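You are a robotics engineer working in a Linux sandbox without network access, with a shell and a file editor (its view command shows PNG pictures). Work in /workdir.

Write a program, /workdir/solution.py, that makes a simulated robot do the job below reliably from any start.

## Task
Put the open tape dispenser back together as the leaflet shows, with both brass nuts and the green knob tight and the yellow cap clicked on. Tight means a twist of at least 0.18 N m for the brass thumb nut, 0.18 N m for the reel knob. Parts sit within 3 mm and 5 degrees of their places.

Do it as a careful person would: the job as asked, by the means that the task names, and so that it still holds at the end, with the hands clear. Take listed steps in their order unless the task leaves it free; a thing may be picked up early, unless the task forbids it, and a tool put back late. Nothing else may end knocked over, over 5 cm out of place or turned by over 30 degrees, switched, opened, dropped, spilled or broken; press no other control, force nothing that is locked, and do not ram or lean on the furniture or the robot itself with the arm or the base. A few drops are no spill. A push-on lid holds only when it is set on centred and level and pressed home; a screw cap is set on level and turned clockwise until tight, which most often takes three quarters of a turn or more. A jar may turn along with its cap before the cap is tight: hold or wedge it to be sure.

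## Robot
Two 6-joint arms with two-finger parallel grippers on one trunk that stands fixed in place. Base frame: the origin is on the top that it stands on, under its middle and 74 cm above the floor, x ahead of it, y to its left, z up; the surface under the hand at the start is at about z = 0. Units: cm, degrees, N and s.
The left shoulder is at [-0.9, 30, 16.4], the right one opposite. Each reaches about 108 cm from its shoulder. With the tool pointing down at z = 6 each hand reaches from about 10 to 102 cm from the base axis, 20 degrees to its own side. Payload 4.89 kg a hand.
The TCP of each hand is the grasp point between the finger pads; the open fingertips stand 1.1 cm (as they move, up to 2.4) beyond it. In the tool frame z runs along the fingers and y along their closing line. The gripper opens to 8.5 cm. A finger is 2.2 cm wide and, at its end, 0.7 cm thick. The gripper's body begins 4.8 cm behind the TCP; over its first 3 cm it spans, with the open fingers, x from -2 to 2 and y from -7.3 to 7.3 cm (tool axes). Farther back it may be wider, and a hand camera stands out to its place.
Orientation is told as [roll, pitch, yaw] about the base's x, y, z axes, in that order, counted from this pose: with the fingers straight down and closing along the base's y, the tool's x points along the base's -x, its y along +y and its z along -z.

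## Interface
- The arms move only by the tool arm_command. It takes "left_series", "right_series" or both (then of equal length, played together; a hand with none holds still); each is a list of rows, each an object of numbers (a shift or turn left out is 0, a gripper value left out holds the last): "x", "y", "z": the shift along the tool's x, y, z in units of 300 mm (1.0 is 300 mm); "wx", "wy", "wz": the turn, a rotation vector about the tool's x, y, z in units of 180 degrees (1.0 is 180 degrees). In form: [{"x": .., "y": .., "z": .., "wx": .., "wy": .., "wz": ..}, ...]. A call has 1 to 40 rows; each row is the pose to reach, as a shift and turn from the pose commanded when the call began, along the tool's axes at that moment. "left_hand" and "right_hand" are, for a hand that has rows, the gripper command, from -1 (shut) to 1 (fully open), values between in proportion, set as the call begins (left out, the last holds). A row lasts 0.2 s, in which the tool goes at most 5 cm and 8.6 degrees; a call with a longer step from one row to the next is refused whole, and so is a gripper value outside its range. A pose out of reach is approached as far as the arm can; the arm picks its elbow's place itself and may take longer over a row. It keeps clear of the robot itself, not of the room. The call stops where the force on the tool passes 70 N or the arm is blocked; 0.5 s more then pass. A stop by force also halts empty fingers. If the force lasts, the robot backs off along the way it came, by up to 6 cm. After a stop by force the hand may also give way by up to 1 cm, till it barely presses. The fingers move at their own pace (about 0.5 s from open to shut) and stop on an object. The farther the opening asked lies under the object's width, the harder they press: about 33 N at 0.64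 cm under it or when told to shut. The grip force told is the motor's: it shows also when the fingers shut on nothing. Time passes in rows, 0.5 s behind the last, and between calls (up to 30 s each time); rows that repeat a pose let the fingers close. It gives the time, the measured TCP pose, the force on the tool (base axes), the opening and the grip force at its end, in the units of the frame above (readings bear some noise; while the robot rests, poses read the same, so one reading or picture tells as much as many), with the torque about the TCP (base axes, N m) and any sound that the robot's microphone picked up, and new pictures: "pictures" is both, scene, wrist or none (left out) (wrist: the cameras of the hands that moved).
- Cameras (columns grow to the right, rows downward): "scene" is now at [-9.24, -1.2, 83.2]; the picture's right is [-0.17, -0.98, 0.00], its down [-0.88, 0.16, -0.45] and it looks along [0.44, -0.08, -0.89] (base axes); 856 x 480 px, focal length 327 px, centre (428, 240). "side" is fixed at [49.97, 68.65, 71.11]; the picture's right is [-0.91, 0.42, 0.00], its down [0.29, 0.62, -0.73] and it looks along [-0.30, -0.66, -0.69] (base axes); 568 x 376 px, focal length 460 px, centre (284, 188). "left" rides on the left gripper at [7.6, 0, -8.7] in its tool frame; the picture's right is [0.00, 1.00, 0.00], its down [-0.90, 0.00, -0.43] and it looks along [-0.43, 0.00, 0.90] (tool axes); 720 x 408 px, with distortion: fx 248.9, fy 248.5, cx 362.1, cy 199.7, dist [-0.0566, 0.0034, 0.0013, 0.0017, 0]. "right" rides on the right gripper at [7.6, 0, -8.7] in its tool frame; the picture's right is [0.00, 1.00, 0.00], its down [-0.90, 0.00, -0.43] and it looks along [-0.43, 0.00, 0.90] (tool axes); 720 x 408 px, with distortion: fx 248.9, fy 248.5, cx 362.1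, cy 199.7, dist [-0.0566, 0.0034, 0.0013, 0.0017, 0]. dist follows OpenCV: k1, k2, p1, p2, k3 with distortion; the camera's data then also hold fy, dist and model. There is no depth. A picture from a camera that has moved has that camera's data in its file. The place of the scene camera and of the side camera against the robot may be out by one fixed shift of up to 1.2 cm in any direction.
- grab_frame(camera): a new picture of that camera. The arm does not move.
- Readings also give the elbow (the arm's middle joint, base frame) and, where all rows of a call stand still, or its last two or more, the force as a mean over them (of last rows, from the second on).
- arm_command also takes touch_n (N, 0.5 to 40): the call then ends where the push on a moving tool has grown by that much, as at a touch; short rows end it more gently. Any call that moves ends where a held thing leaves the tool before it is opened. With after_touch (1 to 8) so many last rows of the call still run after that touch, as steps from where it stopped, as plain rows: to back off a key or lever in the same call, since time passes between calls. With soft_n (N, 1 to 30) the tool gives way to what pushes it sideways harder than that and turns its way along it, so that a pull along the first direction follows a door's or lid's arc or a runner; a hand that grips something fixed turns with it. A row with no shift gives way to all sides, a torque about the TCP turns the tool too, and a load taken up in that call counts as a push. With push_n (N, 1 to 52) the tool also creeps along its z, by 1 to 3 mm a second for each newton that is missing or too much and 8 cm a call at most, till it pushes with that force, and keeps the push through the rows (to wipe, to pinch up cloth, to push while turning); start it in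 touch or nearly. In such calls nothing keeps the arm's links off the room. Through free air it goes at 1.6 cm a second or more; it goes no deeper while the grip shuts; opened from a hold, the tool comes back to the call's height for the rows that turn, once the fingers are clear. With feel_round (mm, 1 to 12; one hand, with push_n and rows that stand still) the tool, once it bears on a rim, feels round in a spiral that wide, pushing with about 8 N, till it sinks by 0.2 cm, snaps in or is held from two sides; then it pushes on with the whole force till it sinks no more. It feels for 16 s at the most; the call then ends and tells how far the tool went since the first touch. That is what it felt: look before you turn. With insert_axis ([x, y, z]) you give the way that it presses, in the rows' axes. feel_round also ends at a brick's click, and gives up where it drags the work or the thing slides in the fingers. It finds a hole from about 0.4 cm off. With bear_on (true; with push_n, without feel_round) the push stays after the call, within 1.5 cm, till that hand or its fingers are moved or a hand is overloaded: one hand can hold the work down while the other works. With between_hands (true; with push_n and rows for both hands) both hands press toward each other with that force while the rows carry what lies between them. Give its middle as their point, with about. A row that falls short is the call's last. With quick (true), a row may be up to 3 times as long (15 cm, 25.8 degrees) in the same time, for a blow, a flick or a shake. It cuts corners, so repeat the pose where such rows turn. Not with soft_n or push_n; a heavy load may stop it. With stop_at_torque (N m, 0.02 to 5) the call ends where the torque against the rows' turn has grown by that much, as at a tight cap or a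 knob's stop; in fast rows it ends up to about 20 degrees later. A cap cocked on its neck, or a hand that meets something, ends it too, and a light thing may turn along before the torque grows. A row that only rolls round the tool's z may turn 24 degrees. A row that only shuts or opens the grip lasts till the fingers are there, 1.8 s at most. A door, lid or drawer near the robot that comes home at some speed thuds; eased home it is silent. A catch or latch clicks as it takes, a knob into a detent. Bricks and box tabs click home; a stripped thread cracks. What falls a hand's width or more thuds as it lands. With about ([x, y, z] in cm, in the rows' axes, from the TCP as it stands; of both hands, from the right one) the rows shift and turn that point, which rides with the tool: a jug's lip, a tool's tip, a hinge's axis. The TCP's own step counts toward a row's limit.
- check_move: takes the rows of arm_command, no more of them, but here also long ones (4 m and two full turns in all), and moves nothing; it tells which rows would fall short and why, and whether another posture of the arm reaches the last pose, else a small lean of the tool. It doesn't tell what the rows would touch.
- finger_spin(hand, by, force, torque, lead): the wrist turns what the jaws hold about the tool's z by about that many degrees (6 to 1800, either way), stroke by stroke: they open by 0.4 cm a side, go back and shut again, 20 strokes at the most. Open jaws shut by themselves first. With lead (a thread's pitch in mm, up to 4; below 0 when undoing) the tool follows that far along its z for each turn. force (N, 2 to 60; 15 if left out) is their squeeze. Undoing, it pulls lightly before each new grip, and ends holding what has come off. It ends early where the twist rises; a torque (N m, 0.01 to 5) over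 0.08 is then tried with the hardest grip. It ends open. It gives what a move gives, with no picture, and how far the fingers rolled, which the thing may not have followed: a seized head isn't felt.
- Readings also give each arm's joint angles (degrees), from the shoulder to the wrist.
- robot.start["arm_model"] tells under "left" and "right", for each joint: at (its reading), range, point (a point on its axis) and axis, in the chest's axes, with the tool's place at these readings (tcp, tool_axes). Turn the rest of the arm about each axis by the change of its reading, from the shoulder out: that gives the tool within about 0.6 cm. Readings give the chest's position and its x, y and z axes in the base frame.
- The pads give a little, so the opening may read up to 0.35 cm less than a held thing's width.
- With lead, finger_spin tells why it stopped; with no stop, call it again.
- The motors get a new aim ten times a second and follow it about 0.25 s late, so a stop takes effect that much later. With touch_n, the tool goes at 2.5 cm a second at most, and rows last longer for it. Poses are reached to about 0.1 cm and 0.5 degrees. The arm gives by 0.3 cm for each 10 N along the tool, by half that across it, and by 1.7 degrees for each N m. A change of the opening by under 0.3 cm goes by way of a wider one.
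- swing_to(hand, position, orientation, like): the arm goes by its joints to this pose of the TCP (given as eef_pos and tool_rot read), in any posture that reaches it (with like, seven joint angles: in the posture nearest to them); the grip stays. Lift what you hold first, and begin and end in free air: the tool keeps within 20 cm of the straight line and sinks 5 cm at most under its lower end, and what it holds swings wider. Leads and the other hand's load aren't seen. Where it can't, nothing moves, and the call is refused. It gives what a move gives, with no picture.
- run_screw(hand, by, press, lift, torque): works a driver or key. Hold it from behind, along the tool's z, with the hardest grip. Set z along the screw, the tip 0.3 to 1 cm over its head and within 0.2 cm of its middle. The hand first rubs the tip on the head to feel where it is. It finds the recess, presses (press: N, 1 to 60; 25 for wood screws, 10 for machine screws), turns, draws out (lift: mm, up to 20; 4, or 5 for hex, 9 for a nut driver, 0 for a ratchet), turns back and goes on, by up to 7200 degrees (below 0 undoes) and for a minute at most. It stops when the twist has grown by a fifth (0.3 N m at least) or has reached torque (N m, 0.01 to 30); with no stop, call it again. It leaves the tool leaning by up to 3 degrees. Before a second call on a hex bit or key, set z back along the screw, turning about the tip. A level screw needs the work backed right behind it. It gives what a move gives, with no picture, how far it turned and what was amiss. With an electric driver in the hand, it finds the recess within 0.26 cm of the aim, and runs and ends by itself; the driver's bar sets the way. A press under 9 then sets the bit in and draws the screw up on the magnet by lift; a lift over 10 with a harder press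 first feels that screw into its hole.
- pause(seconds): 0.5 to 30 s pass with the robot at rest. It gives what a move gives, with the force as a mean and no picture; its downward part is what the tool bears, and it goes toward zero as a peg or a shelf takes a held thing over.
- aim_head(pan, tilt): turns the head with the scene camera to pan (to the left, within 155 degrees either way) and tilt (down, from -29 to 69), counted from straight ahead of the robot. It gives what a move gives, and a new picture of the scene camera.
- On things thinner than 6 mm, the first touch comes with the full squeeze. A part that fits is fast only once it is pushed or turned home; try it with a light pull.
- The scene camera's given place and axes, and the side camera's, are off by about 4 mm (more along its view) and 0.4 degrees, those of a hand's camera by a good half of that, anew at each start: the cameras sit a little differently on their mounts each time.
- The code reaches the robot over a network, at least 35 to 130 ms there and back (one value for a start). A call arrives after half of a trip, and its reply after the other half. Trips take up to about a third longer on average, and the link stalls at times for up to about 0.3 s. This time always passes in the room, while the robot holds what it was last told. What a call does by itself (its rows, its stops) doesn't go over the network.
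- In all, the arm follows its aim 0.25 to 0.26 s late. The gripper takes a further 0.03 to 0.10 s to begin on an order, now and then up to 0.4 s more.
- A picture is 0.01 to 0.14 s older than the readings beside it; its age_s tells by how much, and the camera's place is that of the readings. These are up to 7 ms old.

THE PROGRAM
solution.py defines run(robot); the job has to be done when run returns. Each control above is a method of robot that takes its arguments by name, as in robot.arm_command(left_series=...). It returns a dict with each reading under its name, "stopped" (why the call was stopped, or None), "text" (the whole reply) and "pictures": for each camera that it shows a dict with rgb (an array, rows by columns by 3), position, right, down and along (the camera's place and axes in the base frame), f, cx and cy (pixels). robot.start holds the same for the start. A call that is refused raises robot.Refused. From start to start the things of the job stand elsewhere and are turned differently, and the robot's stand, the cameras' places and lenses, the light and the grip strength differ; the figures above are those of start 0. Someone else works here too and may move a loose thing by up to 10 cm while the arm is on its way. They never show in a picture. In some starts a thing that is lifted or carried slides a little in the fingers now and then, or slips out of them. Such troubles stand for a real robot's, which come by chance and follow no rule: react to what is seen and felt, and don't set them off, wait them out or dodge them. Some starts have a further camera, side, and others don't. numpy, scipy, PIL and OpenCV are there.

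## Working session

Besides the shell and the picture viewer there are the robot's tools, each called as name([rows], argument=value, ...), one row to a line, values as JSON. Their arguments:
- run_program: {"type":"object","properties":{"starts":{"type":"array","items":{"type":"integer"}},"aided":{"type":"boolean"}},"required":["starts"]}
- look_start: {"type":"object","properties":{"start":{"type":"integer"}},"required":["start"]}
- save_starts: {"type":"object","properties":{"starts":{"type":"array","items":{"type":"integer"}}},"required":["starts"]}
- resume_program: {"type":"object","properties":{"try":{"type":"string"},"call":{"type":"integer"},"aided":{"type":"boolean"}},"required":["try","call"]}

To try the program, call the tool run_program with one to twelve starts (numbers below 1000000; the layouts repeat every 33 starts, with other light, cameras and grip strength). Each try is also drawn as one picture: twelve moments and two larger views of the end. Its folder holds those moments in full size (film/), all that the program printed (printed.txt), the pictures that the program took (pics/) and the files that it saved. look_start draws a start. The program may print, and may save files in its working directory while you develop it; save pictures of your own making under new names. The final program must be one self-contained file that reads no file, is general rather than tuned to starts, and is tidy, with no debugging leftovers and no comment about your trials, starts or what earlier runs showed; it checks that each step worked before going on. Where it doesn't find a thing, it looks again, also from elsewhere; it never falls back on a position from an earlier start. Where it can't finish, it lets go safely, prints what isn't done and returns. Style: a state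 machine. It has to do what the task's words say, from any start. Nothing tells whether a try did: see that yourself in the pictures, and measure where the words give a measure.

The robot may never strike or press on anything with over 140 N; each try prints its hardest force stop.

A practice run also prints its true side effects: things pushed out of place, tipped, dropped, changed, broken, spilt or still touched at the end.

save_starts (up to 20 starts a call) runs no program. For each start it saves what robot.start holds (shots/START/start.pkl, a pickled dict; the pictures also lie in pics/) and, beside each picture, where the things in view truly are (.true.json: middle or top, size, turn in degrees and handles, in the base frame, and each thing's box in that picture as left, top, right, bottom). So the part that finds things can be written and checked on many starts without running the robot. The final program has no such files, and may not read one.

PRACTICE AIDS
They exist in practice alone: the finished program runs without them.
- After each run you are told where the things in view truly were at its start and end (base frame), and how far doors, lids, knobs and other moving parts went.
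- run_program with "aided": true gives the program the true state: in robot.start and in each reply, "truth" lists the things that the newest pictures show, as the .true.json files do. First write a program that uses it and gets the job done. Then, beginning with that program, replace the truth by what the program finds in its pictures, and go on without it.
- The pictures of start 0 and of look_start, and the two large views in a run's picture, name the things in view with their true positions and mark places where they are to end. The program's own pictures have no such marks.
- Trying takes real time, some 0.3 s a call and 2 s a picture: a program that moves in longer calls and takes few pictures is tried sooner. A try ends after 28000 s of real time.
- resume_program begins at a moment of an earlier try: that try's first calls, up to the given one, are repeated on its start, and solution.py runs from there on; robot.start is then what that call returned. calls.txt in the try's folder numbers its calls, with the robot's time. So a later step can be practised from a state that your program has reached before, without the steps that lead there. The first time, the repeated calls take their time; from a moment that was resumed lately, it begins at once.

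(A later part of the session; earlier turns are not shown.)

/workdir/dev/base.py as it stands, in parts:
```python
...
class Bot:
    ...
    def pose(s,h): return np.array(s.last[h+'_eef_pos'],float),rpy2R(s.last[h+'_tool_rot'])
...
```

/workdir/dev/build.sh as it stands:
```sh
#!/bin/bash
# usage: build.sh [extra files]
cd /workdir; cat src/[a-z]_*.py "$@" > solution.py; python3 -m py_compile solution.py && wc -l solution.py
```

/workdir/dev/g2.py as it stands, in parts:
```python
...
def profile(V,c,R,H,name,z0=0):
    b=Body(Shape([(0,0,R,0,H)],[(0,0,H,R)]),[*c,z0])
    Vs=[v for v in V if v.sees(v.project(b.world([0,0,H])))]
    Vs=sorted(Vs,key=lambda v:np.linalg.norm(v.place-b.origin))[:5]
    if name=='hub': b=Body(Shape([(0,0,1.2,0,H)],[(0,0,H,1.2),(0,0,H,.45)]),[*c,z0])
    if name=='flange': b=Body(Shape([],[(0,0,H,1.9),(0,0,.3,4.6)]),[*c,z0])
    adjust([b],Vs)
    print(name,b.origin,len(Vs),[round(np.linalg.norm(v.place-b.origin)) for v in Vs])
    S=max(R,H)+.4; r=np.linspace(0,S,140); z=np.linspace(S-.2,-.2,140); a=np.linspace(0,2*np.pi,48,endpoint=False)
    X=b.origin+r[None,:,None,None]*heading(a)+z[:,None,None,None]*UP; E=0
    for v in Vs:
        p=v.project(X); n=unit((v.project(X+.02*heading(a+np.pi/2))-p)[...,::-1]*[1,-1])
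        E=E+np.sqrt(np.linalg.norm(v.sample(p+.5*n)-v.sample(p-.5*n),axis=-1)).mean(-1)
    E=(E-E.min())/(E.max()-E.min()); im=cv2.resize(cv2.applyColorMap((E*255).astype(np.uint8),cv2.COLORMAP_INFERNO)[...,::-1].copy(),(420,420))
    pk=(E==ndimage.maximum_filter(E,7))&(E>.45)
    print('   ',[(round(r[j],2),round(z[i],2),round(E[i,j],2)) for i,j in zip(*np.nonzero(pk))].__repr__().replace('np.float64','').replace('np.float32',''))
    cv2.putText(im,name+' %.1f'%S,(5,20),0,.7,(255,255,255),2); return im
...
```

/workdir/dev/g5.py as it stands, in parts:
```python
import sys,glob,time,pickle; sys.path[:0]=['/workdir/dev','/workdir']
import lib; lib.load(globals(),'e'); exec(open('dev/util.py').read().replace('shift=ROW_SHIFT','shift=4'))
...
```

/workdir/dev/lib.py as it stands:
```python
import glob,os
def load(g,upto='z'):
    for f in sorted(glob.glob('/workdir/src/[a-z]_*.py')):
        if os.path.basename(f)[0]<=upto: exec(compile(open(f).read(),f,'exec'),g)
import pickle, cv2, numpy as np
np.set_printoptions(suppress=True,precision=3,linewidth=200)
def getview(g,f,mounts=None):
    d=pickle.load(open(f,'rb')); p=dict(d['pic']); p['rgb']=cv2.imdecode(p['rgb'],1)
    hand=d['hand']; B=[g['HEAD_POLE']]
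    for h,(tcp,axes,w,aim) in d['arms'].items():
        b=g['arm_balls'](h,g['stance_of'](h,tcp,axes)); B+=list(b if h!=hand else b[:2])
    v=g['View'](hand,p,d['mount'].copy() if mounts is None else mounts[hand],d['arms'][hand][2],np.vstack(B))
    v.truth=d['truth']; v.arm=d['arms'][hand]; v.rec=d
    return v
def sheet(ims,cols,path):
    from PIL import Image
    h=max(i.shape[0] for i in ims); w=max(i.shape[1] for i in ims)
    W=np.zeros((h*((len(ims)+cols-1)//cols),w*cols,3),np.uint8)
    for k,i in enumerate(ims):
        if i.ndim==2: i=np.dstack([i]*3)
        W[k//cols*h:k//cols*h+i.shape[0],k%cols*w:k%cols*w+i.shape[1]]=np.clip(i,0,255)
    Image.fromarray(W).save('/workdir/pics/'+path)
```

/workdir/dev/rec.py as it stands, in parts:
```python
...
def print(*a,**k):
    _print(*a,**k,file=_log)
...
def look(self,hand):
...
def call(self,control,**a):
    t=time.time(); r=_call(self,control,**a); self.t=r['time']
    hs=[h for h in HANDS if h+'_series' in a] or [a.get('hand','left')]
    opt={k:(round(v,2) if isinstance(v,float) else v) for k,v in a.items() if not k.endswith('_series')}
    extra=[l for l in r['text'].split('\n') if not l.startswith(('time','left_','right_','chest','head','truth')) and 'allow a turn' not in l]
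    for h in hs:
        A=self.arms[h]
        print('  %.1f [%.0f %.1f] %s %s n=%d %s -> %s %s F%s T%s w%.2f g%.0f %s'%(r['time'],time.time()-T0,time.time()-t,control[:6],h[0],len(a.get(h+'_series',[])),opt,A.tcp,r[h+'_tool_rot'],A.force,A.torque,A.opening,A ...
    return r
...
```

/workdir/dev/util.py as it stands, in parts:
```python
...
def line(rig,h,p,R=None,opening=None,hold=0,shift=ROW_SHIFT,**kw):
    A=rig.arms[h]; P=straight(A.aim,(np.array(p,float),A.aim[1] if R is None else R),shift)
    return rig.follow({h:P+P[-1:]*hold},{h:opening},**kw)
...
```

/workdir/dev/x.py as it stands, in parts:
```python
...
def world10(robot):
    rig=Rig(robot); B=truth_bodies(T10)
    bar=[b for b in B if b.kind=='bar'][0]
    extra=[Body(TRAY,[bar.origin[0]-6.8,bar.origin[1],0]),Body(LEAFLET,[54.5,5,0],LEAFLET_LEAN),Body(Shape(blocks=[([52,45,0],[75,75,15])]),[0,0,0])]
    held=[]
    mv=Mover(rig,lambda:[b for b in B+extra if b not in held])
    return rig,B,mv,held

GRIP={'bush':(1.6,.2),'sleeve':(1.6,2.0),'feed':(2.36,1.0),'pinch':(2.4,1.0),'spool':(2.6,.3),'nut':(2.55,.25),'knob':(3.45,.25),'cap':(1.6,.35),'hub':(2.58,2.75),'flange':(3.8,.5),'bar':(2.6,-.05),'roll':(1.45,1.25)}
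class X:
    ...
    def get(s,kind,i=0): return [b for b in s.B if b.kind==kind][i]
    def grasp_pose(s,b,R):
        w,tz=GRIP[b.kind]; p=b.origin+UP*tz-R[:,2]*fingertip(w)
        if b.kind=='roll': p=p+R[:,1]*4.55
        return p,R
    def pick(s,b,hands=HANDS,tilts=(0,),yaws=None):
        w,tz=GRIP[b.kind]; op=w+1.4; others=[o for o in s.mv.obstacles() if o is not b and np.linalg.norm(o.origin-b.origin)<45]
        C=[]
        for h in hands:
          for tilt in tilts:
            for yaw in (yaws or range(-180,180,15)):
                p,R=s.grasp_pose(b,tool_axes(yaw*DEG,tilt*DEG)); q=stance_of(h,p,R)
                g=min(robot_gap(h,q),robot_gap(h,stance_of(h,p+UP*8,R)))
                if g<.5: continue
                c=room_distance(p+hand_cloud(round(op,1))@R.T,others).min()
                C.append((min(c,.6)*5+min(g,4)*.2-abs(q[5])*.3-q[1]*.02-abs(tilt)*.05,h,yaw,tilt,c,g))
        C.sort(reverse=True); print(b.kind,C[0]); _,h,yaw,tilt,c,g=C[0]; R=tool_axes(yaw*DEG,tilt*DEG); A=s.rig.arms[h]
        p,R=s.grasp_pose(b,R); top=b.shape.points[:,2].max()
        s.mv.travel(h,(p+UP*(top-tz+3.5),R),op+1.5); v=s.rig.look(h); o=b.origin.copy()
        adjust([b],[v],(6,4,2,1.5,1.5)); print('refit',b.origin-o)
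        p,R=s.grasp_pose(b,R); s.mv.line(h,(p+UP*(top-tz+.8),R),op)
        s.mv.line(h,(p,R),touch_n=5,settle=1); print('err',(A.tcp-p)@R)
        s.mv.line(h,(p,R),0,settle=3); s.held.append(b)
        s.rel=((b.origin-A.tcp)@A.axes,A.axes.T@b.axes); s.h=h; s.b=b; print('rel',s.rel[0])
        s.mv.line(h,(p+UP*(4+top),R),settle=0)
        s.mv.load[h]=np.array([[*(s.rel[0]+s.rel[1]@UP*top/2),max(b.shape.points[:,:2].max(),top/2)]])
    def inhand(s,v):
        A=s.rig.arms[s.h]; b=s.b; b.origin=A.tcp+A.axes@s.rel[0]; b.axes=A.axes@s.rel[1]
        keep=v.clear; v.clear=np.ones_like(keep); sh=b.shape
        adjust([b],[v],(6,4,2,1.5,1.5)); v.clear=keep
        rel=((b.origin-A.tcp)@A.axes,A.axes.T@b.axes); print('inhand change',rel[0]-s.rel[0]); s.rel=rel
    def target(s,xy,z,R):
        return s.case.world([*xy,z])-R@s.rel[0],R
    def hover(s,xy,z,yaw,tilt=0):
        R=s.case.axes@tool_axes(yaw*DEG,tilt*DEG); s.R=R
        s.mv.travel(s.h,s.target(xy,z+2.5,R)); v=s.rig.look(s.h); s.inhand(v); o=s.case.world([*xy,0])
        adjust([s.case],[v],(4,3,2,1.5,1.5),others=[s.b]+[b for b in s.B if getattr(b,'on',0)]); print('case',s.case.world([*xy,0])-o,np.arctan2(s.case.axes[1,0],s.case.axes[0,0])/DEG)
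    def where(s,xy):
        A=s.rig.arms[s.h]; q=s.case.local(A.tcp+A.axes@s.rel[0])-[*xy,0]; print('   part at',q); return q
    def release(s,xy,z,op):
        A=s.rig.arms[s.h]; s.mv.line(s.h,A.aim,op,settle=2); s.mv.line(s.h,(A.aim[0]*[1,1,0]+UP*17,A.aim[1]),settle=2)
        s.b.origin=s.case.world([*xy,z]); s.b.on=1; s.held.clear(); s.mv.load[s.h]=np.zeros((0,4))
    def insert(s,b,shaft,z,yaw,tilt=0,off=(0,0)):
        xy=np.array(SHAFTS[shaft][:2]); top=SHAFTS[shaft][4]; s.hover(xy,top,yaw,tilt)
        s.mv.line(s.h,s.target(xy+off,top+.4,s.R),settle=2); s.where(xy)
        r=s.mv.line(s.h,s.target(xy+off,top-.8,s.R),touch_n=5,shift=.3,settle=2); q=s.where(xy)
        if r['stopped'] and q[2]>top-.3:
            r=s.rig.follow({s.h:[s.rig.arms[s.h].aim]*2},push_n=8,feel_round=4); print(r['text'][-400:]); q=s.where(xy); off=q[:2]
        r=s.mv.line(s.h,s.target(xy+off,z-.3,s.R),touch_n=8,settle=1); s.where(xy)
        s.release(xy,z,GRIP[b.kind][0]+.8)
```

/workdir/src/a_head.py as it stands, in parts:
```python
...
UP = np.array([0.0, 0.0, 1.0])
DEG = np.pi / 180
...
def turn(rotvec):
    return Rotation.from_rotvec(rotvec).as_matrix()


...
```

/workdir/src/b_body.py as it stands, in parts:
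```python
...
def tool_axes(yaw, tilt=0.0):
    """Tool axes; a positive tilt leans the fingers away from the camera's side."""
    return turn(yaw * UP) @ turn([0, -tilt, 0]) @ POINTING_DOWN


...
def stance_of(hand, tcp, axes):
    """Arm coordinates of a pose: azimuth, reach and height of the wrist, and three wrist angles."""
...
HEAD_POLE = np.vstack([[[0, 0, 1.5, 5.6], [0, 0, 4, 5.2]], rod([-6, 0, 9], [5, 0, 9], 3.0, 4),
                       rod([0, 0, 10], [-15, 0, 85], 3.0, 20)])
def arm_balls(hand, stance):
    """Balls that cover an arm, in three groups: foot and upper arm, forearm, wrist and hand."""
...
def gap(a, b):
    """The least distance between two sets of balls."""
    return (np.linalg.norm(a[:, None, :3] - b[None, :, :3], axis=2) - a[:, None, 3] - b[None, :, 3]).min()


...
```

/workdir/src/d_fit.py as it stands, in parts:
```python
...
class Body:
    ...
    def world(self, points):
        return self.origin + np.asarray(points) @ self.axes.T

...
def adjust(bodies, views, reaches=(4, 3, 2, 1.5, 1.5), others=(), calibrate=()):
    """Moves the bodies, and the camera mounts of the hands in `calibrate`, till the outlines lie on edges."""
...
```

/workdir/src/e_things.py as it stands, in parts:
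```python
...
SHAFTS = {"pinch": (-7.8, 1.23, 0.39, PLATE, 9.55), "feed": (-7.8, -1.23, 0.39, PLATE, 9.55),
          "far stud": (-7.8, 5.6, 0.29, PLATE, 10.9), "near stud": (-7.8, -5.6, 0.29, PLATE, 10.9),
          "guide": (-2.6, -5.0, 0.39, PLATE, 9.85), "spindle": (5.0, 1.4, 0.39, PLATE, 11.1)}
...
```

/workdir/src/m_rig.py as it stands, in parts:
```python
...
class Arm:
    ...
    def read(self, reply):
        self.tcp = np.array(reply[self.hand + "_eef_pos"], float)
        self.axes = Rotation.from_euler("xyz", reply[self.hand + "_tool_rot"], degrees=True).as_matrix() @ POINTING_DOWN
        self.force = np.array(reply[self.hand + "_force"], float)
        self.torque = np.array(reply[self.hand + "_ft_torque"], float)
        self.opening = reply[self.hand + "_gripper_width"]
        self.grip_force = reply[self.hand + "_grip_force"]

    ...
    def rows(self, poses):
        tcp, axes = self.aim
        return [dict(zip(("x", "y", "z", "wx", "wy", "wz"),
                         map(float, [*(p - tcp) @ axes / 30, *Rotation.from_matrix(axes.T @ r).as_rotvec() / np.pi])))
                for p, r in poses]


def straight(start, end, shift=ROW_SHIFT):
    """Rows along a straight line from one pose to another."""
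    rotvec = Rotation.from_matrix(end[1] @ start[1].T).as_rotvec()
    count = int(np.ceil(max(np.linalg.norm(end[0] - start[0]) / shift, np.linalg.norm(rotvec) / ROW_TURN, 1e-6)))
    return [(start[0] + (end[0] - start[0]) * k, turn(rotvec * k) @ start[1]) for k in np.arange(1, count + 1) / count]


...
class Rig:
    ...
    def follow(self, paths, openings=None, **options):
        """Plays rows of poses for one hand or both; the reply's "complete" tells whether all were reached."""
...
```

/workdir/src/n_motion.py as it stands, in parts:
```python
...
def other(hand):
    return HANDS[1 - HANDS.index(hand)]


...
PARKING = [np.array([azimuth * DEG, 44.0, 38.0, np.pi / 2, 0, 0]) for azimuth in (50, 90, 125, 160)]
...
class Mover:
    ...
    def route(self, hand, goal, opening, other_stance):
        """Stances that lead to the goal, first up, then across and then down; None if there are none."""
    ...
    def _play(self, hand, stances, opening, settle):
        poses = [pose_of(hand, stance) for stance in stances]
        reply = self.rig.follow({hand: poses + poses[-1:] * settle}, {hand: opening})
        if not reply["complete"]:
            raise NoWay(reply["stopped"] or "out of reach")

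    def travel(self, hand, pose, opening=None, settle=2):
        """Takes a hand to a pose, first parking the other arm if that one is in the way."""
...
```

```bash
cd /workdir && sed -i 's/\[%.0f %.1f\] %s %s n=%d/%s%s n%d/; s/r\[.time.\],time.time()-T0,time.time()-t,control\[:6\],h\[0\]/r["time"],"" if control=="arm_command" else control+" ",h[0]/' dev/rec.py && sed -E 's/\[[0-9]+ [0-9.]+\] arm_co//; s/np.float64//g; s/ T\[[^]]*\]//' runs/009_start10/log.txt | cut -c1-330 | head -90
```

```text
bush ((2.9663322246658357), 'left', 15, 0, (3.4551387396013453), (14.83358087413655))
  56.1  l n=15 {'left_hand': 0.06} -> [48.89 42.19  7.24] [0.2, 0.0, 15.1] F[ 0.3  1.3 -0.6] w4.55 g0 
view 0 left
refit [ 0.014 -0.014  0.   ]
  57.7  l n=1 {'left_hand': -0.29} -> [48.8  42.13  4.49] [0.2, 0.0, 15.2] F[ 1.1 -0.8  0.9] w3.03 g0 
  59.2  l n=2 {'touch_n': 5} -> [48.87 42.13  2.89] [0.2, 0.0, 15.1] F[ 0.1  0.5 -0.2] w3.03 g0 
err [ 0.102  0.176 -0.245]
  60.8  l n=4 {'left_hand': -1.0} -> [48.86 42.13  2.89] [0.2, 0.0, 15.1] F[0.6 0.4 0.5] w1.57 g35 
rel [-0.111 -0.189  2.889]
  61.8  l n=2 {} -> [48.88 42.2   7.9 ] [0.2, 0.0, 15.2] F[-0.4 -0.1 -0.3] w1.57 g35 
  65.6  l n=13 {} -> [35.79 13.02 15.21] [0.3, -0.3, 0.1] F[-0.7  0.  -0.1] w1.57 g35 
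view 1 left
inhand change [0.041 0.1   0.   ]
case [-0.018  0.011  0.   ] -90.43291249888203
  67.2  l n=3 {} -> [35.73 12.9  13.02] [0.3, -0.3, 0.1] F[-0.7  0.4  0.1] w1.57 g35 
   part at [-0.014 -0.196 10.13 ]
  69.2  l n=7 {'touch_n': 5} -> [35.88 12.87 11.72] [0.0, -0.3, 0.1] F[ 1.4 -3.3  1.4] w1.57 g34 
   part at [ 0.03  -0.046  8.831]
  71.7  l n=2 {'touch_n': 8} -> [35.97 12.84  8.11] [0.1, 0.1, 0.1] F[-0.8 -0.4  0.2] w1.57 g35 ["stopped in row 2 (left hand): the force on the tool changed by as much as was asked; the commanded pose now lies on the row's line, as far along as the tool got"]
   part at [0.055 0.024 5.22 ]
  73.1  l n=3 {'left_hand': -0.44} -> [35.96 12.84  8.12] [0.1, 0.1, 0.1] F[0.4 0.  0.2] w2.44 g0 
  74.5  l n=4 {} -> [35.93 13.03 16.79] [0.1, 0.1, 0.1] F[0.4 0.  0.5] w2.44 g0 
bush ((3.193634158934455), 'left', 60, 0, (0.7223720558371127), (6.89244706289206))
  77.8  l n=11 {'left_hand': 0.06} -> [33.71 47.18  6.91] [0.0, 0.1, 59.8] F[ 0.6  0.  -0.7] w4.50 g0 
view 2 left
refit [0.064 0.007 0.   ]
  79.4  l n=1 {'left_hand': -0.29} -> [33.73 47.39  4.35] [0.0, 0.1, 59.8] F[0.4 0.  0.7] w3.06 g0 
  80.8  l n=2 {'touch_n': 5} -> [33.75 47.35  2.73] [0.1, 0.1, 59.8] F[-0.6 -0.4 -1. ] w3.06 g0 
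err [-0.03   0.033 -0.085]
  82.5  l n=4 {'left_hand': -1.0} -> [33.75 47.35  2.74] [0.0, 0.1, 59.8] F[ 0.  -0.2 -0.1] w1.60 g34 
rel [ 0.025 -0.033  2.74 ]
  83.5  l n=2 {} -> [33.8  47.22  7.64] [0.0, 0.1, 59.8] F[ 0.2  0.2 -1. ] w1.60 g34 
  86.4  l n=11 {} -> [33.53 12.96 14.74] [0.0, 0.0, -0.3] F[ 0.8  0.6 -0.3] w1.60 g35 
view 3 left
inhand change [ 0.003  0.037 -0.   ]
case [ 0.028 -0.018  0.   ] -90.52189367188117
  87.9  l n=3 {} -> [33.52 12.7  12.67] [0.0, 0.0, -0.2] F[0.6 0.2 0.6] w1.60 g35 
   part at [ 0.108 -0.088  9.93 ]
  89.3  l n=7 {'touch_n': 5} -> [33.57 12.68 12.32] [0.2, 0.0, -0.2] F[0.7 2.7 1. ] w1.60 g35 ["stopped in row 4 (left hand): the force on the tool changed by as much as was asked; the commanded pose now lies on the row's line, as far along as the tool got"]
   part at [ 0.118 -0.038  9.58 ]
  95.4  l n=2 {'push_n': 8, 'feel_round': 4} -> [33.65 12.89  7.76] [-1.8, 0.9, -0.8] F[-0.1 -0.3  0.5] w1.56 g35 ['the left tool went since the first touch: [0.03, 0.19, -4.53]', 'stopped in row 2 (left hand): it sank and bears again, or is held from two sides; the commanded pose is now the measured one']
 [3.37, -37.7, 58.95]
left joints allow a turn about the tool's z of: [200.0, -150.0]
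the left tool went since the first touch: [0.03, 0.19, -4.53]
chest position: [0.01, 0.01, 16.4]
chest axes: [[1.0, 0.0, 0.0], [0.0, 1.0, 0.0], [0.0, 0.0, 1.0]]
head pan, tilt: [-0.1, 62.9]
stopped in row 2 (left hand): it sank and bears again, or is held from two sides; the commanded pose is now the measured one
   part at [ 0.002 -0.003  5.022]
  96.5  l n=2 {'touch_n': 8} -> [33.69 12.85  7.75] [-0.5, 0.6, -0.3] F[0.6 0.8 0.1] w1.56 g35 ["stopped in row 2 (left hand): the force on the tool changed by as much as was asked; the commanded pose now lies on the row's line, as far along as the tool got"]
   part at [-0.02   0.052  5.01 ]
  98.0  l n=3 {'left_hand': -0.44} -> [33.69 12.85  7.75] [-0.5, 0.6, -0.3] F[ 1.1 -0.2  0.1] w2.36 g0 
  99.4  l n=4 {} -> [33.77 12.69 17.14] [-0.5, 0.5, -0.3] F[ 0.5 -0.7  0.7] w2.36 g0 
pinch ((2.606234639437761), 'left', -60, 0, (5.7933602160919), (2.357604560381957))
  102.9  l n=10 {'left_hand': 0.25} -> [15.27 -2.2   8.81] [0.3, 0.1, -59.9] F[ 0.  -0.3 -0.4] w5.37 g0 
view 4 left
refit [-0.059  0.086  0.   ]
  104.5  l n=1 {'left_hand': -0.11} -> [15.31 -2.12  6.17] [0.3, 0.1, -59.9] F[0.  0.3 0.1] w3.84 g0 
  106.4  l n=2 {'touch_n': 5} -> [15.31 -2.02  3.54] [0.3, 0.1, -59.9] F[ 0.2 -0.5  1. ] w3.84 g0 
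err [ 0.01  -0.03  -0.125]
  108.2  l n=4 {'left_hand': -1.0} -> [15.31 -2.02  3.55] [0.3, 0.1, -59.9] F[-0.3  0.2  0.7] w2.37 g35 
rel [-0.017  0.012  3.55 ]
  109.2  l n=2 {} -> [15.3  -1.97 10.3 ] [0.3, 0.1, -59.9] F[ 0.6  0.6 -0.4] w2.37 g35 
  113.0  l n=13 {} -> [35.85 12.75 15.61] [0.2, 0.0, -0.7] F[ 0.8  0.3 -0.9] w2.37 g35 
view 5 left
inhand change [-0.029 -0.015 -0.   ]
case [-0.033  0.024  0.   ] -90.45272278697108
  114.5  l n=3 {} -> [35.69 12.9  13.47] [0.2, 0.0, -0.7] F[ 0.1 -0.4 -1.1] w2.37 g35 
   part at [-0.094 -0.273  9.92 ]
  116.0  l n=7 {'touch_n': 5} -> [35.96 12.8  12.99] [0.2, -0.1, -0.7] F[ 0.3  1.6 -0.1] w2.37 g35 ["stopped in row 4 (left hand): the force on the tool changed by as much as was asked; the commanded pose now lies on the row's line, as far along as the tool got"]
   part at [0.004 0.004 9.44 ]
  127.1  l n=2 {'push_n': 8, 'feel_round': 4} -> [35.95 12.85  9.45] [-0.2, 0.1, -0.8] F[-0.2 -0.3  0.8] w2.37 g35 ['the left tool went since the first touch: [0.01, 0.04, 0.01]', 'stopped in row 2 (left hand): it sank and bears again, or is held from two sides; the commanded pose is now the measured one']
: [3.37, -37.7, 58.95]
left joints allow a turn about the tool's z of: [200.0, -150.0]
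the left tool went since the first touch: [0.01, 0.04, 0.01]
chest position: [0.01, 0.01, 16.4]
chest axes: [[1.0, 0.0, 0.0], [0.0, 1.0, 0.0], [0.0, 0.0, 1.0]]
head pan, tilt: [-0.1, 62.9]
stopped in row 2 (left hand): it sank and bears again, or is held from two sides; the commanded pose is now the measured one
   part at [-0.021 -0.019  5.9  ]
  128.2  l n=2 {'touch_n': 8} -> [35.95 12.85  9.45] [-0.1, 0.1, -0.8] F[-0.1 -0.1  0.9] w2.31 g35 ["stopped in row 2 (left hand): the force on the tool changed by as much as was asked; the commanded pose now lies on the row's line, as far along as the tool got"]
   part at [-0.027 -0.018  5.9  ]
  129.6  l n=3 {'left_hand': -0.25} -> [35.95 12.85  9.45] [-0.1, 0.1, -0.8] F[ 0.8 -0.2  0. ] w3.23 g0 
  131.0  l n=4 {} -> [35.85 12.86 16.76] [-0.1, 0.1, -0.8] F[-0.6 -0.7 -0.4] w3.23 g0 
feed ((2.6628855561359828), 'right', 15, 0, (1.3115272978903254), (15.03567013469893))
  136.7  r n=18 {'right_hand': 0.24} -> [46.11 -4.86  8.96] [0.2, 0.1, 15.2] F[ 0.   0.  -1.2] w5.27 g0 
view 6 right
refit [-0.121  0.008  0.   ]
  138.3  r n=1 {'right_hand': -0.12} -> [45.94 -4.84  6.45] [0.2, 0.1, 15.2] F[ 0.4 -0.2  0. ] w3.82 g0 
  140.2  r n=2 {'touch_n': 5} -> [45.96 -4.9   3.7 ] [0.2, 0.1, 15.2] F[ 0.6 -0.8 -0.9] w3.82 g0 
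```

```bash
cd /workdir && cat > dev/show.sh <<'EOF'
#!/bin/bash
sed -E 's/\[[0-9]+ [0-9.]+\] arm_co//; s/np.float64//g; s/; the commanded pose[^]]*//; s/stopped in row/STOP/; s/the force on the tool changed by as much as was asked/touch/; s/ \((left|right) hand\)//; s/ +/ /g' "$1" | cut -c1-${2:-260}
EOF
chmod +x dev/show.sh; dev/show.sh runs/009_start10/log.txt | tail -n +91; cat > dev/v.py <<'EOF'
import sys; sys.path[:0]=['/workdir/dev']
import lib,pickle,cv2,numpy as np
# v.py run zoom x0 y0 w h cols idx...
run=sys.argv[1]; z=float(sys.argv[2]); x0,y0,w,h,cols=map(int,sys.argv[3:8]); ims=[]
for i in sys.argv[8:]:
    r=run
    if ':' in i: r,i=i.split(':')
    im=cv2.imdecode(pickle.load(open('/workdir/runs/%s/v%03d.pkl'%(r,int(i)),'rb'))['pic']['rgb'],1)
    im=cv2.resize(im[y0:y0+h,x0:x0+w],None,fx=z,fy=z,interpolation=cv2.INTER_CUBIC if z>1 else cv2.INTER_AREA); cv2.putText(im,i,(3,18),0,.6,(255,0,255),2); ims.append(im)
lib.sheet(ims,cols,'a.png')
EOF
python3 dev/v.py 009_start10 2 260 130 200 190 4 0 1 2 3 4 5 7 8
```

```text
err [ 0.265 -0.145 -0.282]
 141.9 r n=4 {'right_hand': -1.0} -> [45.95 -4.9 3.72] [0.3, 0.2, 15.2] F[-0.2 -0.1 0.1] T[0. 0.03 0. ] w2.31 g34 
rel [-0.289 0.122 3.72 ]
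 142.9 r n=2 {} -> [46.15 -4.97 10.58] [0.2, 0.2, 15.1] F[-0.4 1.1 -1.4] T[ 0. -0.01 0.02] w2.31 g35 
 146.4 l n=13 {} -> [44.77 67.13 29.75] [-0.1, -0.1, 50.2] F[-0.4 -0.4 0.6] T[-0.02 -0.02 -0.03] w3.23 g0 
 148.4 r n=7 {} -> [33.2 12.64 15.83] [0.0, 0.1, -0.6] F[ 0. -0.7 -0.9] T[-0.02 0.02 -0.01] w2.31 g35 
view 7 right
inhand change [ 0.064 -0.166 0. ]
case [-0.016 -0.039 0. ] -89.97368775258012
 150.0 r n=3 {} -> [33.06 12.69 13.74] [0.0, 0.1, -0.6] F[ 0. -0.4 -1.5] T[ 0.02 -0.01 -0.05] w2.31 g35 
 part at [ 0.149 -0.254 10.02 ]
 151.4 r n=7 {'touch_n': 5} -> [33.07 12.8 13.31] [0.0, 0.0, -0.6] F[0.6 0. 0.1] T[ 0.04 -0.05 0.01] w2.31 g34 ["STOP 4: touch]
 part at [ 0.039 -0.238 9.59 ]
 161.4 r n=2 {'push_n': 8, 'feel_round': 4} -> [33.21 12.85 9.64] [-0.2, 0.3, -0.6] F[0.1 0. 0.7] T[ 0.03 0.02 -0.01] w2.31 g34 ['the right tool went since the first touch: [0.0, 0.06, 0.0]', 'STOP 2: it sank and bears again, or is held from two sides]
16.26, -28.52, 55.27]
right joints allow a turn about the tool's z of: [120.0, -220.0]
the right tool went since the first touch: [0.0, 0.06, 0.0]
chest position: [0.01, 0.01, 16.4]
chest axes: [[1.0, 0.0, 0.0], [0.0, 1.0, 0.0], [0.0, 0.0, 1.0]]
head pan, tilt: [-0.1, 62.9]
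STOP 2: it sank and bears again, or is held from two sides
 part at [ 0.002 -0.117 5.919]
 162.4 r n=2 {'touch_n': 8} -> [33.21 12.86 9.63] [-0.2, 0.2, -0.6] F[-1.4 -1.5 6.7] T[-0.01 0.03 0.01] w2.31 g35 
 part at [-0.008 -0.111 5.91 ]
 164.2 r n=3 {'right_hand': -0.26} -> [33.21 12.86 9.63] [-0.3, 0.2, -0.6] F[-0.7 -0.2 -0.3] T[ 0.04 0.01 -0.02] w3.15 g0 
 165.7 r n=4 {} -> [33.09 12.75 17.17] [0.0, 0.0, -0.6] F[-0.8 0.1 -0.4] T[ 0.01 -0.01 -0.02] w3.15 g0 
view 8 right
```

View /workdir/pics/a.png

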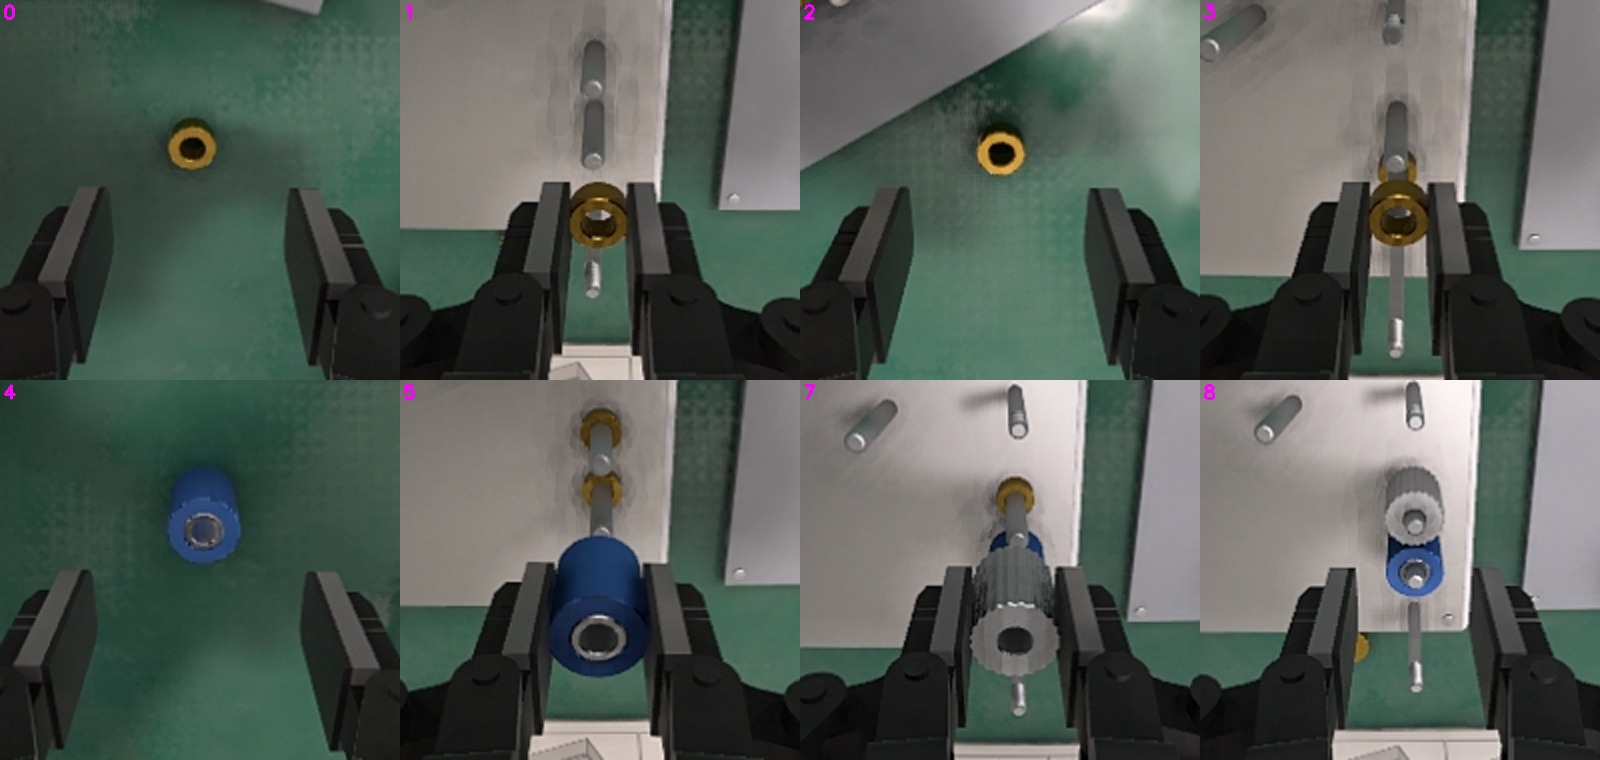

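```bash
cd /workdir && python3 - <<'EOF'
s=open('/workdir/dev/x.py').read()
s=s.replace("""        p,R=s.grasp_pose(b,R); s.mv.line(h,(p+UP*(top-tz+.8),R),op)
        s.mv.line(h,(p,R),touch_n=5,settle=1); print('err',(A.tcp-p)@R)
        s.mv.line(h,(p,R),0,settle=3); s.held.append(b)""","""        p,R=s.grasp_pose(b,R); s.mv.line(h,(p+UP*(top-tz+.8),R),op,settle=1); e=A.tcp-A.aim[0]
        s.mv.line(h,(p-e,R),touch_n=5,settle=1); s.h=h; s.trim((p,R),.08)
        s.mv.line(h,A.aim,0,settle=3); s.held.append(b)""")
s=s.replace("    def inhand(","""    def trim(s,pose,tol=.04):
        A=s.rig.arms[s.h]; s.mv
        for k in range(4):
            e=A.tcp-pose[0]; er=Rotation.from_matrix(A.axes@pose[1].T).as_rotvec(); print('   trim',e,er/DEG)
            if np.linalg.norm(e[:2])<tol and abs(e[2])<.12 and np.linalg.norm(er)<.35*DEG or k==3: break
            s.mv.line(s.h,(A.aim[0]-e,turn(-er)@A.aim[1]),settle=1)
    def down(s,dz,**kw):
        A=s.rig.arms[s.h]; return s.mv.line(s.h,(A.aim[0]-UP*dz,A.aim[1]),**kw)
    def put(s,kind,i,shaft,z):
        b=s.get(kind,i); b.origin=s.case.world([*(SHAFTS[shaft][:2] if shaft else (-7.8,0)),z]); b.on=1
        if not shaft: b.axes=s.case.axes.copy()
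    def inhand(""")
s=s[:s.index("    def insert(")]+'''    def engage(s,xy,top,yaw,tilt=0):
        s.hover(xy,top,yaw,tilt); A=s.rig.arms[s.h]; t=s.target(xy,top+.35,s.R)
        s.mv.line(s.h,(t[0]-(A.tcp-A.aim[0]),t[1]),settle=1); s.trim(t); return s.where(xy)
    def insert(s,b,shaft,z,yaw,tilt=0,top=None,force=8,release=True):
        xy=np.array(SHAFTS[shaft][:2] if shaft else (-7.8,0)); top=top or SHAFTS[shaft][4]; q=s.engage(xy,top,yaw,tilt)
        r=s.down(q[2]-z+.3,touch_n=force,settle=1); q=s.where(xy)
        if q[2]>z+.25:
            r=s.rig.follow({s.h:[s.rig.arms[s.h].aim]*2},push_n=force+2,feel_round=4); q=s.where(xy)
        if release: s.release(xy,z,GRIP[b.kind][0]+.8)
'''
s=s.replace("if b.kind=='roll': p=p+R[:,1]*4.55","if b.kind=='roll': p=p+R[:,1]*4.55")
s=s.replace("        adjust([b],[v],(6,4,2,1.5,1.5)); v.clear=keep","        adjust([b],[v],(6,4,2,1.5,1.5)); v.clear=keep")
open('/workdir/dev/x.py','w').write(s)
EOF
cat > dev/t7.py <<'EOF'
def run(robot):
    x=X(robot)
    x.put('bush',0,'feed',5); x.put('bush',1,'pinch',5); x.put('feed',0,'feed',5.9); x.put('pinch',0,'pinch',5.9)
    b=x.get('sleeve',0); x.pick(b); x.insert(b,'near stud',5,90)
    b=x.get('sleeve',1); x.pick(b); x.insert(b,'far stud',5,90)
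    b=x.get('bar'); x.pick(b,yaws=[-90,90]); x.insert(b,None,9,90,top=10.9); b.axes=x.case.axes.copy()
    x.rig.look(x.h)
    b=x.get('nut',0); x.pick(b); xy=np.array(SHAFTS['far stud'][:2]); x.engage(xy,10.9,90)
    x.down(1.5,touch_n=4,settle=1); x.where(xy)
    r=x.rig.follow({x.h:[x.rig.arms[x.h].aim]*2},push_n=6); x.where(xy)
EOF
dev/build.sh dev/rec.py dev/util.py dev/T10.py dev/x.py dev/t7.py
```

```text
770 solution.py
```

resume_program(try="009_start10", call=79, aided=true)

```text
start 10: the program crashed; ended at 166 s after 0 calls; force stops 0; side effects: none; picture: runs/010_start10/film.png
truly, at the start (base frame, cm): open dispenser case middle [34.8, 5.0, 5.6], turned -90.0 degrees; brass bush middle [33.7, 47.3, 0.5], turned -68.0 degrees; pillar sleeve middle [34.5, 31.4, 2.8], turned -116.0 degrees; brass bush middle [49.0, 42.0, 0.5], turned -84.0 degrees; pillar sleeve middle [8.1, 28.3, 2.0], turned 172.0 degrees; ribbed feed roller middle [46.3, -4.7, 1.5], turned -149.0 degrees; rubber pinch roller middle [15.4, -2.1, 1.5], turned 168.0 degrees; bridge bar middle [40.7, 32.0, 2.3], turned 0.0 degrees; guide spool middle [23.9, 15.9, 2.0], turned 116.0 degrees; reel hub middle [37.3, -15.9, 2.3], turned 145.0 degrees; small tape roll middle [46.1, -35.2, 1.0], turned -175.0 degrees; reel flange middle [15.2, -27.9, 0.8], turned -115.0 degrees; brass thumb nut middle [36.2, 39.0, 1.6], turned 107.0 degrees; brass thumb nut middle [46.0, 8.7, 0.8], turned 108.0 degrees; shaft cap middle [20.0, -17.9, 0.7], turned -92.0 degrees; reel knob middle [50.1, -17.0, 0.8], turned -45.0 degrees
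truly, at the end (base frame, cm): open dispenser case middle [34.8, 5.1, 5.6], turned -90.0 degrees; brass bush middle [33.6, 12.9, 5.5], turned -111.0 degrees; pillar sleeve middle [34.5, 31.4, 2.8], turned -116.0 degrees; brass bush middle [36.0, 12.9, 5.5], turned -102.0 degrees; pillar sleeve middle [8.1, 28.3, 2.0], turned 172.0 degrees; ribbed feed roller middle [33.6, 12.9, 7.4], turned -164.0 degrees; rubber pinch roller middle [36.0, 12.9, 7.4], turned -133.0 degrees; bridge bar middle [40.7, 32.0, 2.3], turned 0.0 degrees; guide spool middle [23.9, 15.9, 2.0], turned 116.0 degrees; reel hub middle [37.3, -15.9, 2.3], turned 145.0 degrees; small tape roll middle [46.1, -35.2, 1.0], turned -175.0 degrees; reel flange middle [15.2, -27.9, 0.8], turned -115.0 degrees; brass thumb nut middle [36.2, 39.0, 1.6], turned 107.0 degrees; brass thumb nut middle [46.0, 8.7, 0.8], turned 108.0 degrees; shaft cap middle [20.0, -17.9, 0.7], turned -92.0 degrees; reel knob middle [50.1, -17.0, 0.8], turned -45.0 degrees
Traceback (most recent call last):
  File "solution.py", line 764, in run
    b=x.get('sleeve',0); x.pick(b); x.insert(b,'near stud',5,90)
                         ~~~~~~^^^
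  File "solution.py", line 717, in pick
    s.mv.travel(h,(p+UP*(top-tz+3.5),R),op+1.5); v=s.rig.look(h); o=b.origin.copy()
    ~~~~~~~~~~~^^^^^^^^^^^^^^^^^^^^^^^^^^^^^^^^
  File "solution.py", line 616, in travel
    raise NoWay("no free way")
<run_path>.NoWay: no free way
```

```bash
cd /workdir && tail -3 runs/009_start10/calls.txt; ls runs | tail -2
```

```text
77 164.2 s arm_command
78 165.7 s arm_command
79 165.8 s grab_frame
009_start10
010_start10
```

```bash
cd /workdir && cat runs/010_start10/log.txt; cat > dev/g6.py <<'EOF'
import sys,glob,time,pickle; sys.path[:0]=['/workdir/dev','/workdir']
import lib; lib.load(globals(),'n')
def parts(hand,q,o):
    u,f,l=arm_balls(hand,q); O=arm_balls(other(hand),o)
    return np.round([gap(u[5:],HEAD_POLE),gap(f,HEAD_POLE),gap(l,HEAD_POLE)]+[gap(np.vstack([u[5:],f,l]),k) for k in O]+[gap(l[3:],np.vstack([u,f[:8]])),gap(l[:3],u)],1)
for yaw in (0,90,180):
  q=stance_of('right',np.array([8.1,28.3,9]),tool_axes(yaw*DEG)); print(q[[0,3,4,5]]/DEG,q[1:3])
  for o in PARKING: print(parts('right',q,o))
EOF
python3 dev/g6.py
```

```text
sleeve (np.float64(2.4066571515228192), 'right', 75, 0, np.float64(11.724091340230432), np.float64(4.2674405704497715))
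[-77.347  90.      0.     77.347] [69.053 16.8  ]
[ 6.  13.2 13.7 -2.9 18.5 38.1 15.2 28.1]
[ 6.  13.2 13.7  0.9 17.9 43.8 15.2 28.1]
[ 6.  13.2 13.7  0.9 18.3 45.  15.2 28.1]
[ 6.  13.2 13.7  0.9 19.5 42.6 15.2 28.1]
[-77.347  90.      0.    -12.653] [69.053 16.8  ]
[ 6.  13.2 13.7 -2.9 18.5 38.1 15.2 28.1]
[ 6.  13.2 13.7  0.9 17.9 43.8 15.2 28.1]
[ 6.  13.2 13.7  0.9 18.3 45.  15.2 28.1]
[ 6.  13.2 13.7  0.9 19.5 42.6 15.2 28.1]
[ -77.347   90.       0.    -102.653] [69.053 16.8  ]
[ 6.  13.2 13.7 -4.8 18.5 38.1 15.2 28.1]
[ 6.  13.2 13.7  0.9 17.9 43.8 15.2 28.1]
[ 6.  13.2 13.7  0.9 18.3 45.  15.2 28.1]
[ 6.  13.2 13.7  0.9 19.5 42.6 15.2 28.1]
```

```bash
cd /workdir && cat > dev/t8.py <<'EOF'
def run(robot):
    rig,B,mv,held=world10(robot); rng=np.random.default_rng(0); D=[]
    mv._play('left',mv.route('left',PARKING[2],3,rig.arms['right'].stance),3.0,0)
    A=rig.arms['right']
    def probe(tag,goal,n=20):
        P=straight(A.aim,goal,1e3); P=[(A.aim[0]+(goal[0]-A.aim[0])*k,A.aim[1]) for k in np.arange(1,41)/40]
        t=robot.check_move(right_series=A.rows(P))['text']; D.append((tag,A.aim,goal,t,rig.arms['left'].stance,A.opening))
        if len(D)<4: print(t[:700])
    for tag,p,yaws in [('other',(22,22,14),(0,90,-90)),('pole',(19,-2,14),(0,90,-90)),('own',(30,-26,14),(0,90))]:
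        for yaw in yaws:
          for tilt in ((0,) if tag!='own' else (0,30,-30)):
            mv.travel('right',(np.array(p,float)+UP*8,tool_axes(yaw*DEG,tilt*DEG)),3.0,0)
            for k in range(22 if tag!='own' else 14):
                c={'other':(6,42),'pole':(0,0),'own':(6,-42)}[tag]
                g=np.array([*(c+rng.uniform(-9,9,2)),rng.uniform(-4,8)]); probe(tag,(g,A.aim[1]))
    pickle.dump(D,open('probe.pkl','wb'))
EOF
dev/build.sh dev/rec.py dev/util.py dev/T10.py dev/x.py dev/t8.py
```

```text
776 solution.py
```

resume_program(try="009_start10", call=79)

```text
start 10: the program ran to its end; ended at 231 s after 229 calls; force stops 0; side effects: none; picture: runs/011_start10/film.png
truly, at the start (base frame, cm): open dispenser case middle [34.8, 5.0, 5.6], turned -90.0 degrees; brass bush middle [33.7, 47.3, 0.5], turned -68.0 degrees; pillar sleeve middle [34.5, 31.4, 2.8], turned -116.0 degrees; brass bush middle [49.0, 42.0, 0.5], turned -84.0 degrees; pillar sleeve middle [8.1, 28.3, 2.0], turned 172.0 degrees; ribbed feed roller middle [46.3, -4.7, 1.5], turned -149.0 degrees; rubber pinch roller middle [15.4, -2.1, 1.5], turned 168.0 degrees; bridge bar middle [40.7, 32.0, 2.3], turned 0.0 degrees; guide spool middle [23.9, 15.9, 2.0], turned 116.0 degrees; reel hub middle [37.3, -15.9, 2.3], turned 145.0 degrees; small tape roll middle [46.1, -35.2, 1.0], turned -175.0 degrees; reel flange middle [15.2, -27.9, 0.8], turned -115.0 degrees; brass thumb nut middle [36.2, 39.0, 1.6], turned 107.0 degrees; brass thumb nut middle [46.0, 8.7, 0.8], turned 108.0 degrees; shaft cap middle [20.0, -17.9, 0.7], turned -92.0 degrees; reel knob middle [50.1, -17.0, 0.8], turned -45.0 degrees
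truly, at the end (base frame, cm): open dispenser case middle [34.8, 5.1, 5.6], turned -90.0 degrees; pillar sleeve middle [34.5, 31.4, 2.8], turned -116.0 degrees; pillar sleeve middle [8.1, 28.3, 2.0], turned 172.0 degrees; ribbed feed roller middle [33.6, 12.9, 7.4], turned -164.0 degrees; rubber pinch roller middle [36.0, 12.9, 7.4], turned -133.0 degrees; bridge bar middle [40.7, 32.0, 2.3], turned 0.0 degrees; guide spool middle [23.9, 15.9, 2.0], turned 116.0 degrees; reel hub middle [37.3, -15.9, 2.3], turned 145.0 degrees; small tape roll middle [46.1, -35.2, 1.0], turned -175.0 degrees; reel flange middle [15.2, -27.9, 0.8], turned -115.0 degrees; brass thumb nut middle [36.2, 39.0, 1.6], turned 107.0 degrees; brass thumb nut middle [46.0, 8.7, 0.8], turned 108.0 degrees; shaft cap middle [20.0, -17.9, 0.7], turned -92.0 degrees; reel knob middle [50.1, -17.0, 0.8], turned -45.0 degrees
```

```bash
cd /workdir && dev/show.sh runs/011_start10/log.txt 700 | head -8
```

```text
 169.6 l n13 {'left_hand': -0.29} -> [-8.63 85.95 30.12] [0.3, 0.1, 125.0] F[ 0.1 0.2 -0.2] T[ 0. -0.02 -0.01] w3.05 g0 
 171.2 r n4 {'right_hand': -0.29} -> [21.76 22. 21.82] [-0.1, -0.2, 0.3] F[ 0.2 -0.1 -0.7] T[0. 0.03 0.04] w2.94 g0 
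right hand would fall short: row 23, 24, 25, 26, 27, 28, 29, 30, 31, 32, 33, 34, 35, 36, 37, 38, 39, 40 (row 23: the arm would meet the other arm; short by 0.3 cm and 0.0 degrees; no clear posture reaches the last pose from here)
right hand would fall short: row 15, 16, 17, 18, 19, 20, 21, 22, 23, 24, 25, 26, 27, 28, 29, 30, 31, 32, 33, 34, 35, 36, 37, 38, 39, 40 (row 15: the arm would meet the other arm; short by 0.9 cm and 0.0 degrees; no clear posture reaches the last pose from here)
right hand would fall short: row 18, 19, 20, 21, 22, 23, 24, 25, 26, 27, 28, 29, 30, 31, 32, 33, 34, 35, 36, 37, 38, 39, 40 (row 18: the arm would meet the other arm; short by 0.5 cm and 0.0 degrees; no clear posture reaches the last pose from here)
 177.0 r n11 {'right_hand': -0.29} -> [22.09 22.07 21.86] [-0.4, 0.0, 90.3] F[ 0.5 -0.6 -0.8] T[ 0.01 -0.02 0. ] w2.94 g0 
 184.9 r n22 {'right_hand': -0.29} -> [22.09 22.11 21.69] [0.4, -0.2, -89.8] F[0.4 0. 0.5] T[0.02 0.02 0.03] w2.94 g0 
 190.4 r n11 {'right_hand': -0.29} -> [19.15 -2.04 21.81] [0.3, -0.3, 0.2] F[ 0.4 0.7 -0.6] T[-0.02 -0.01 -0.01] w2.94 g0 
```

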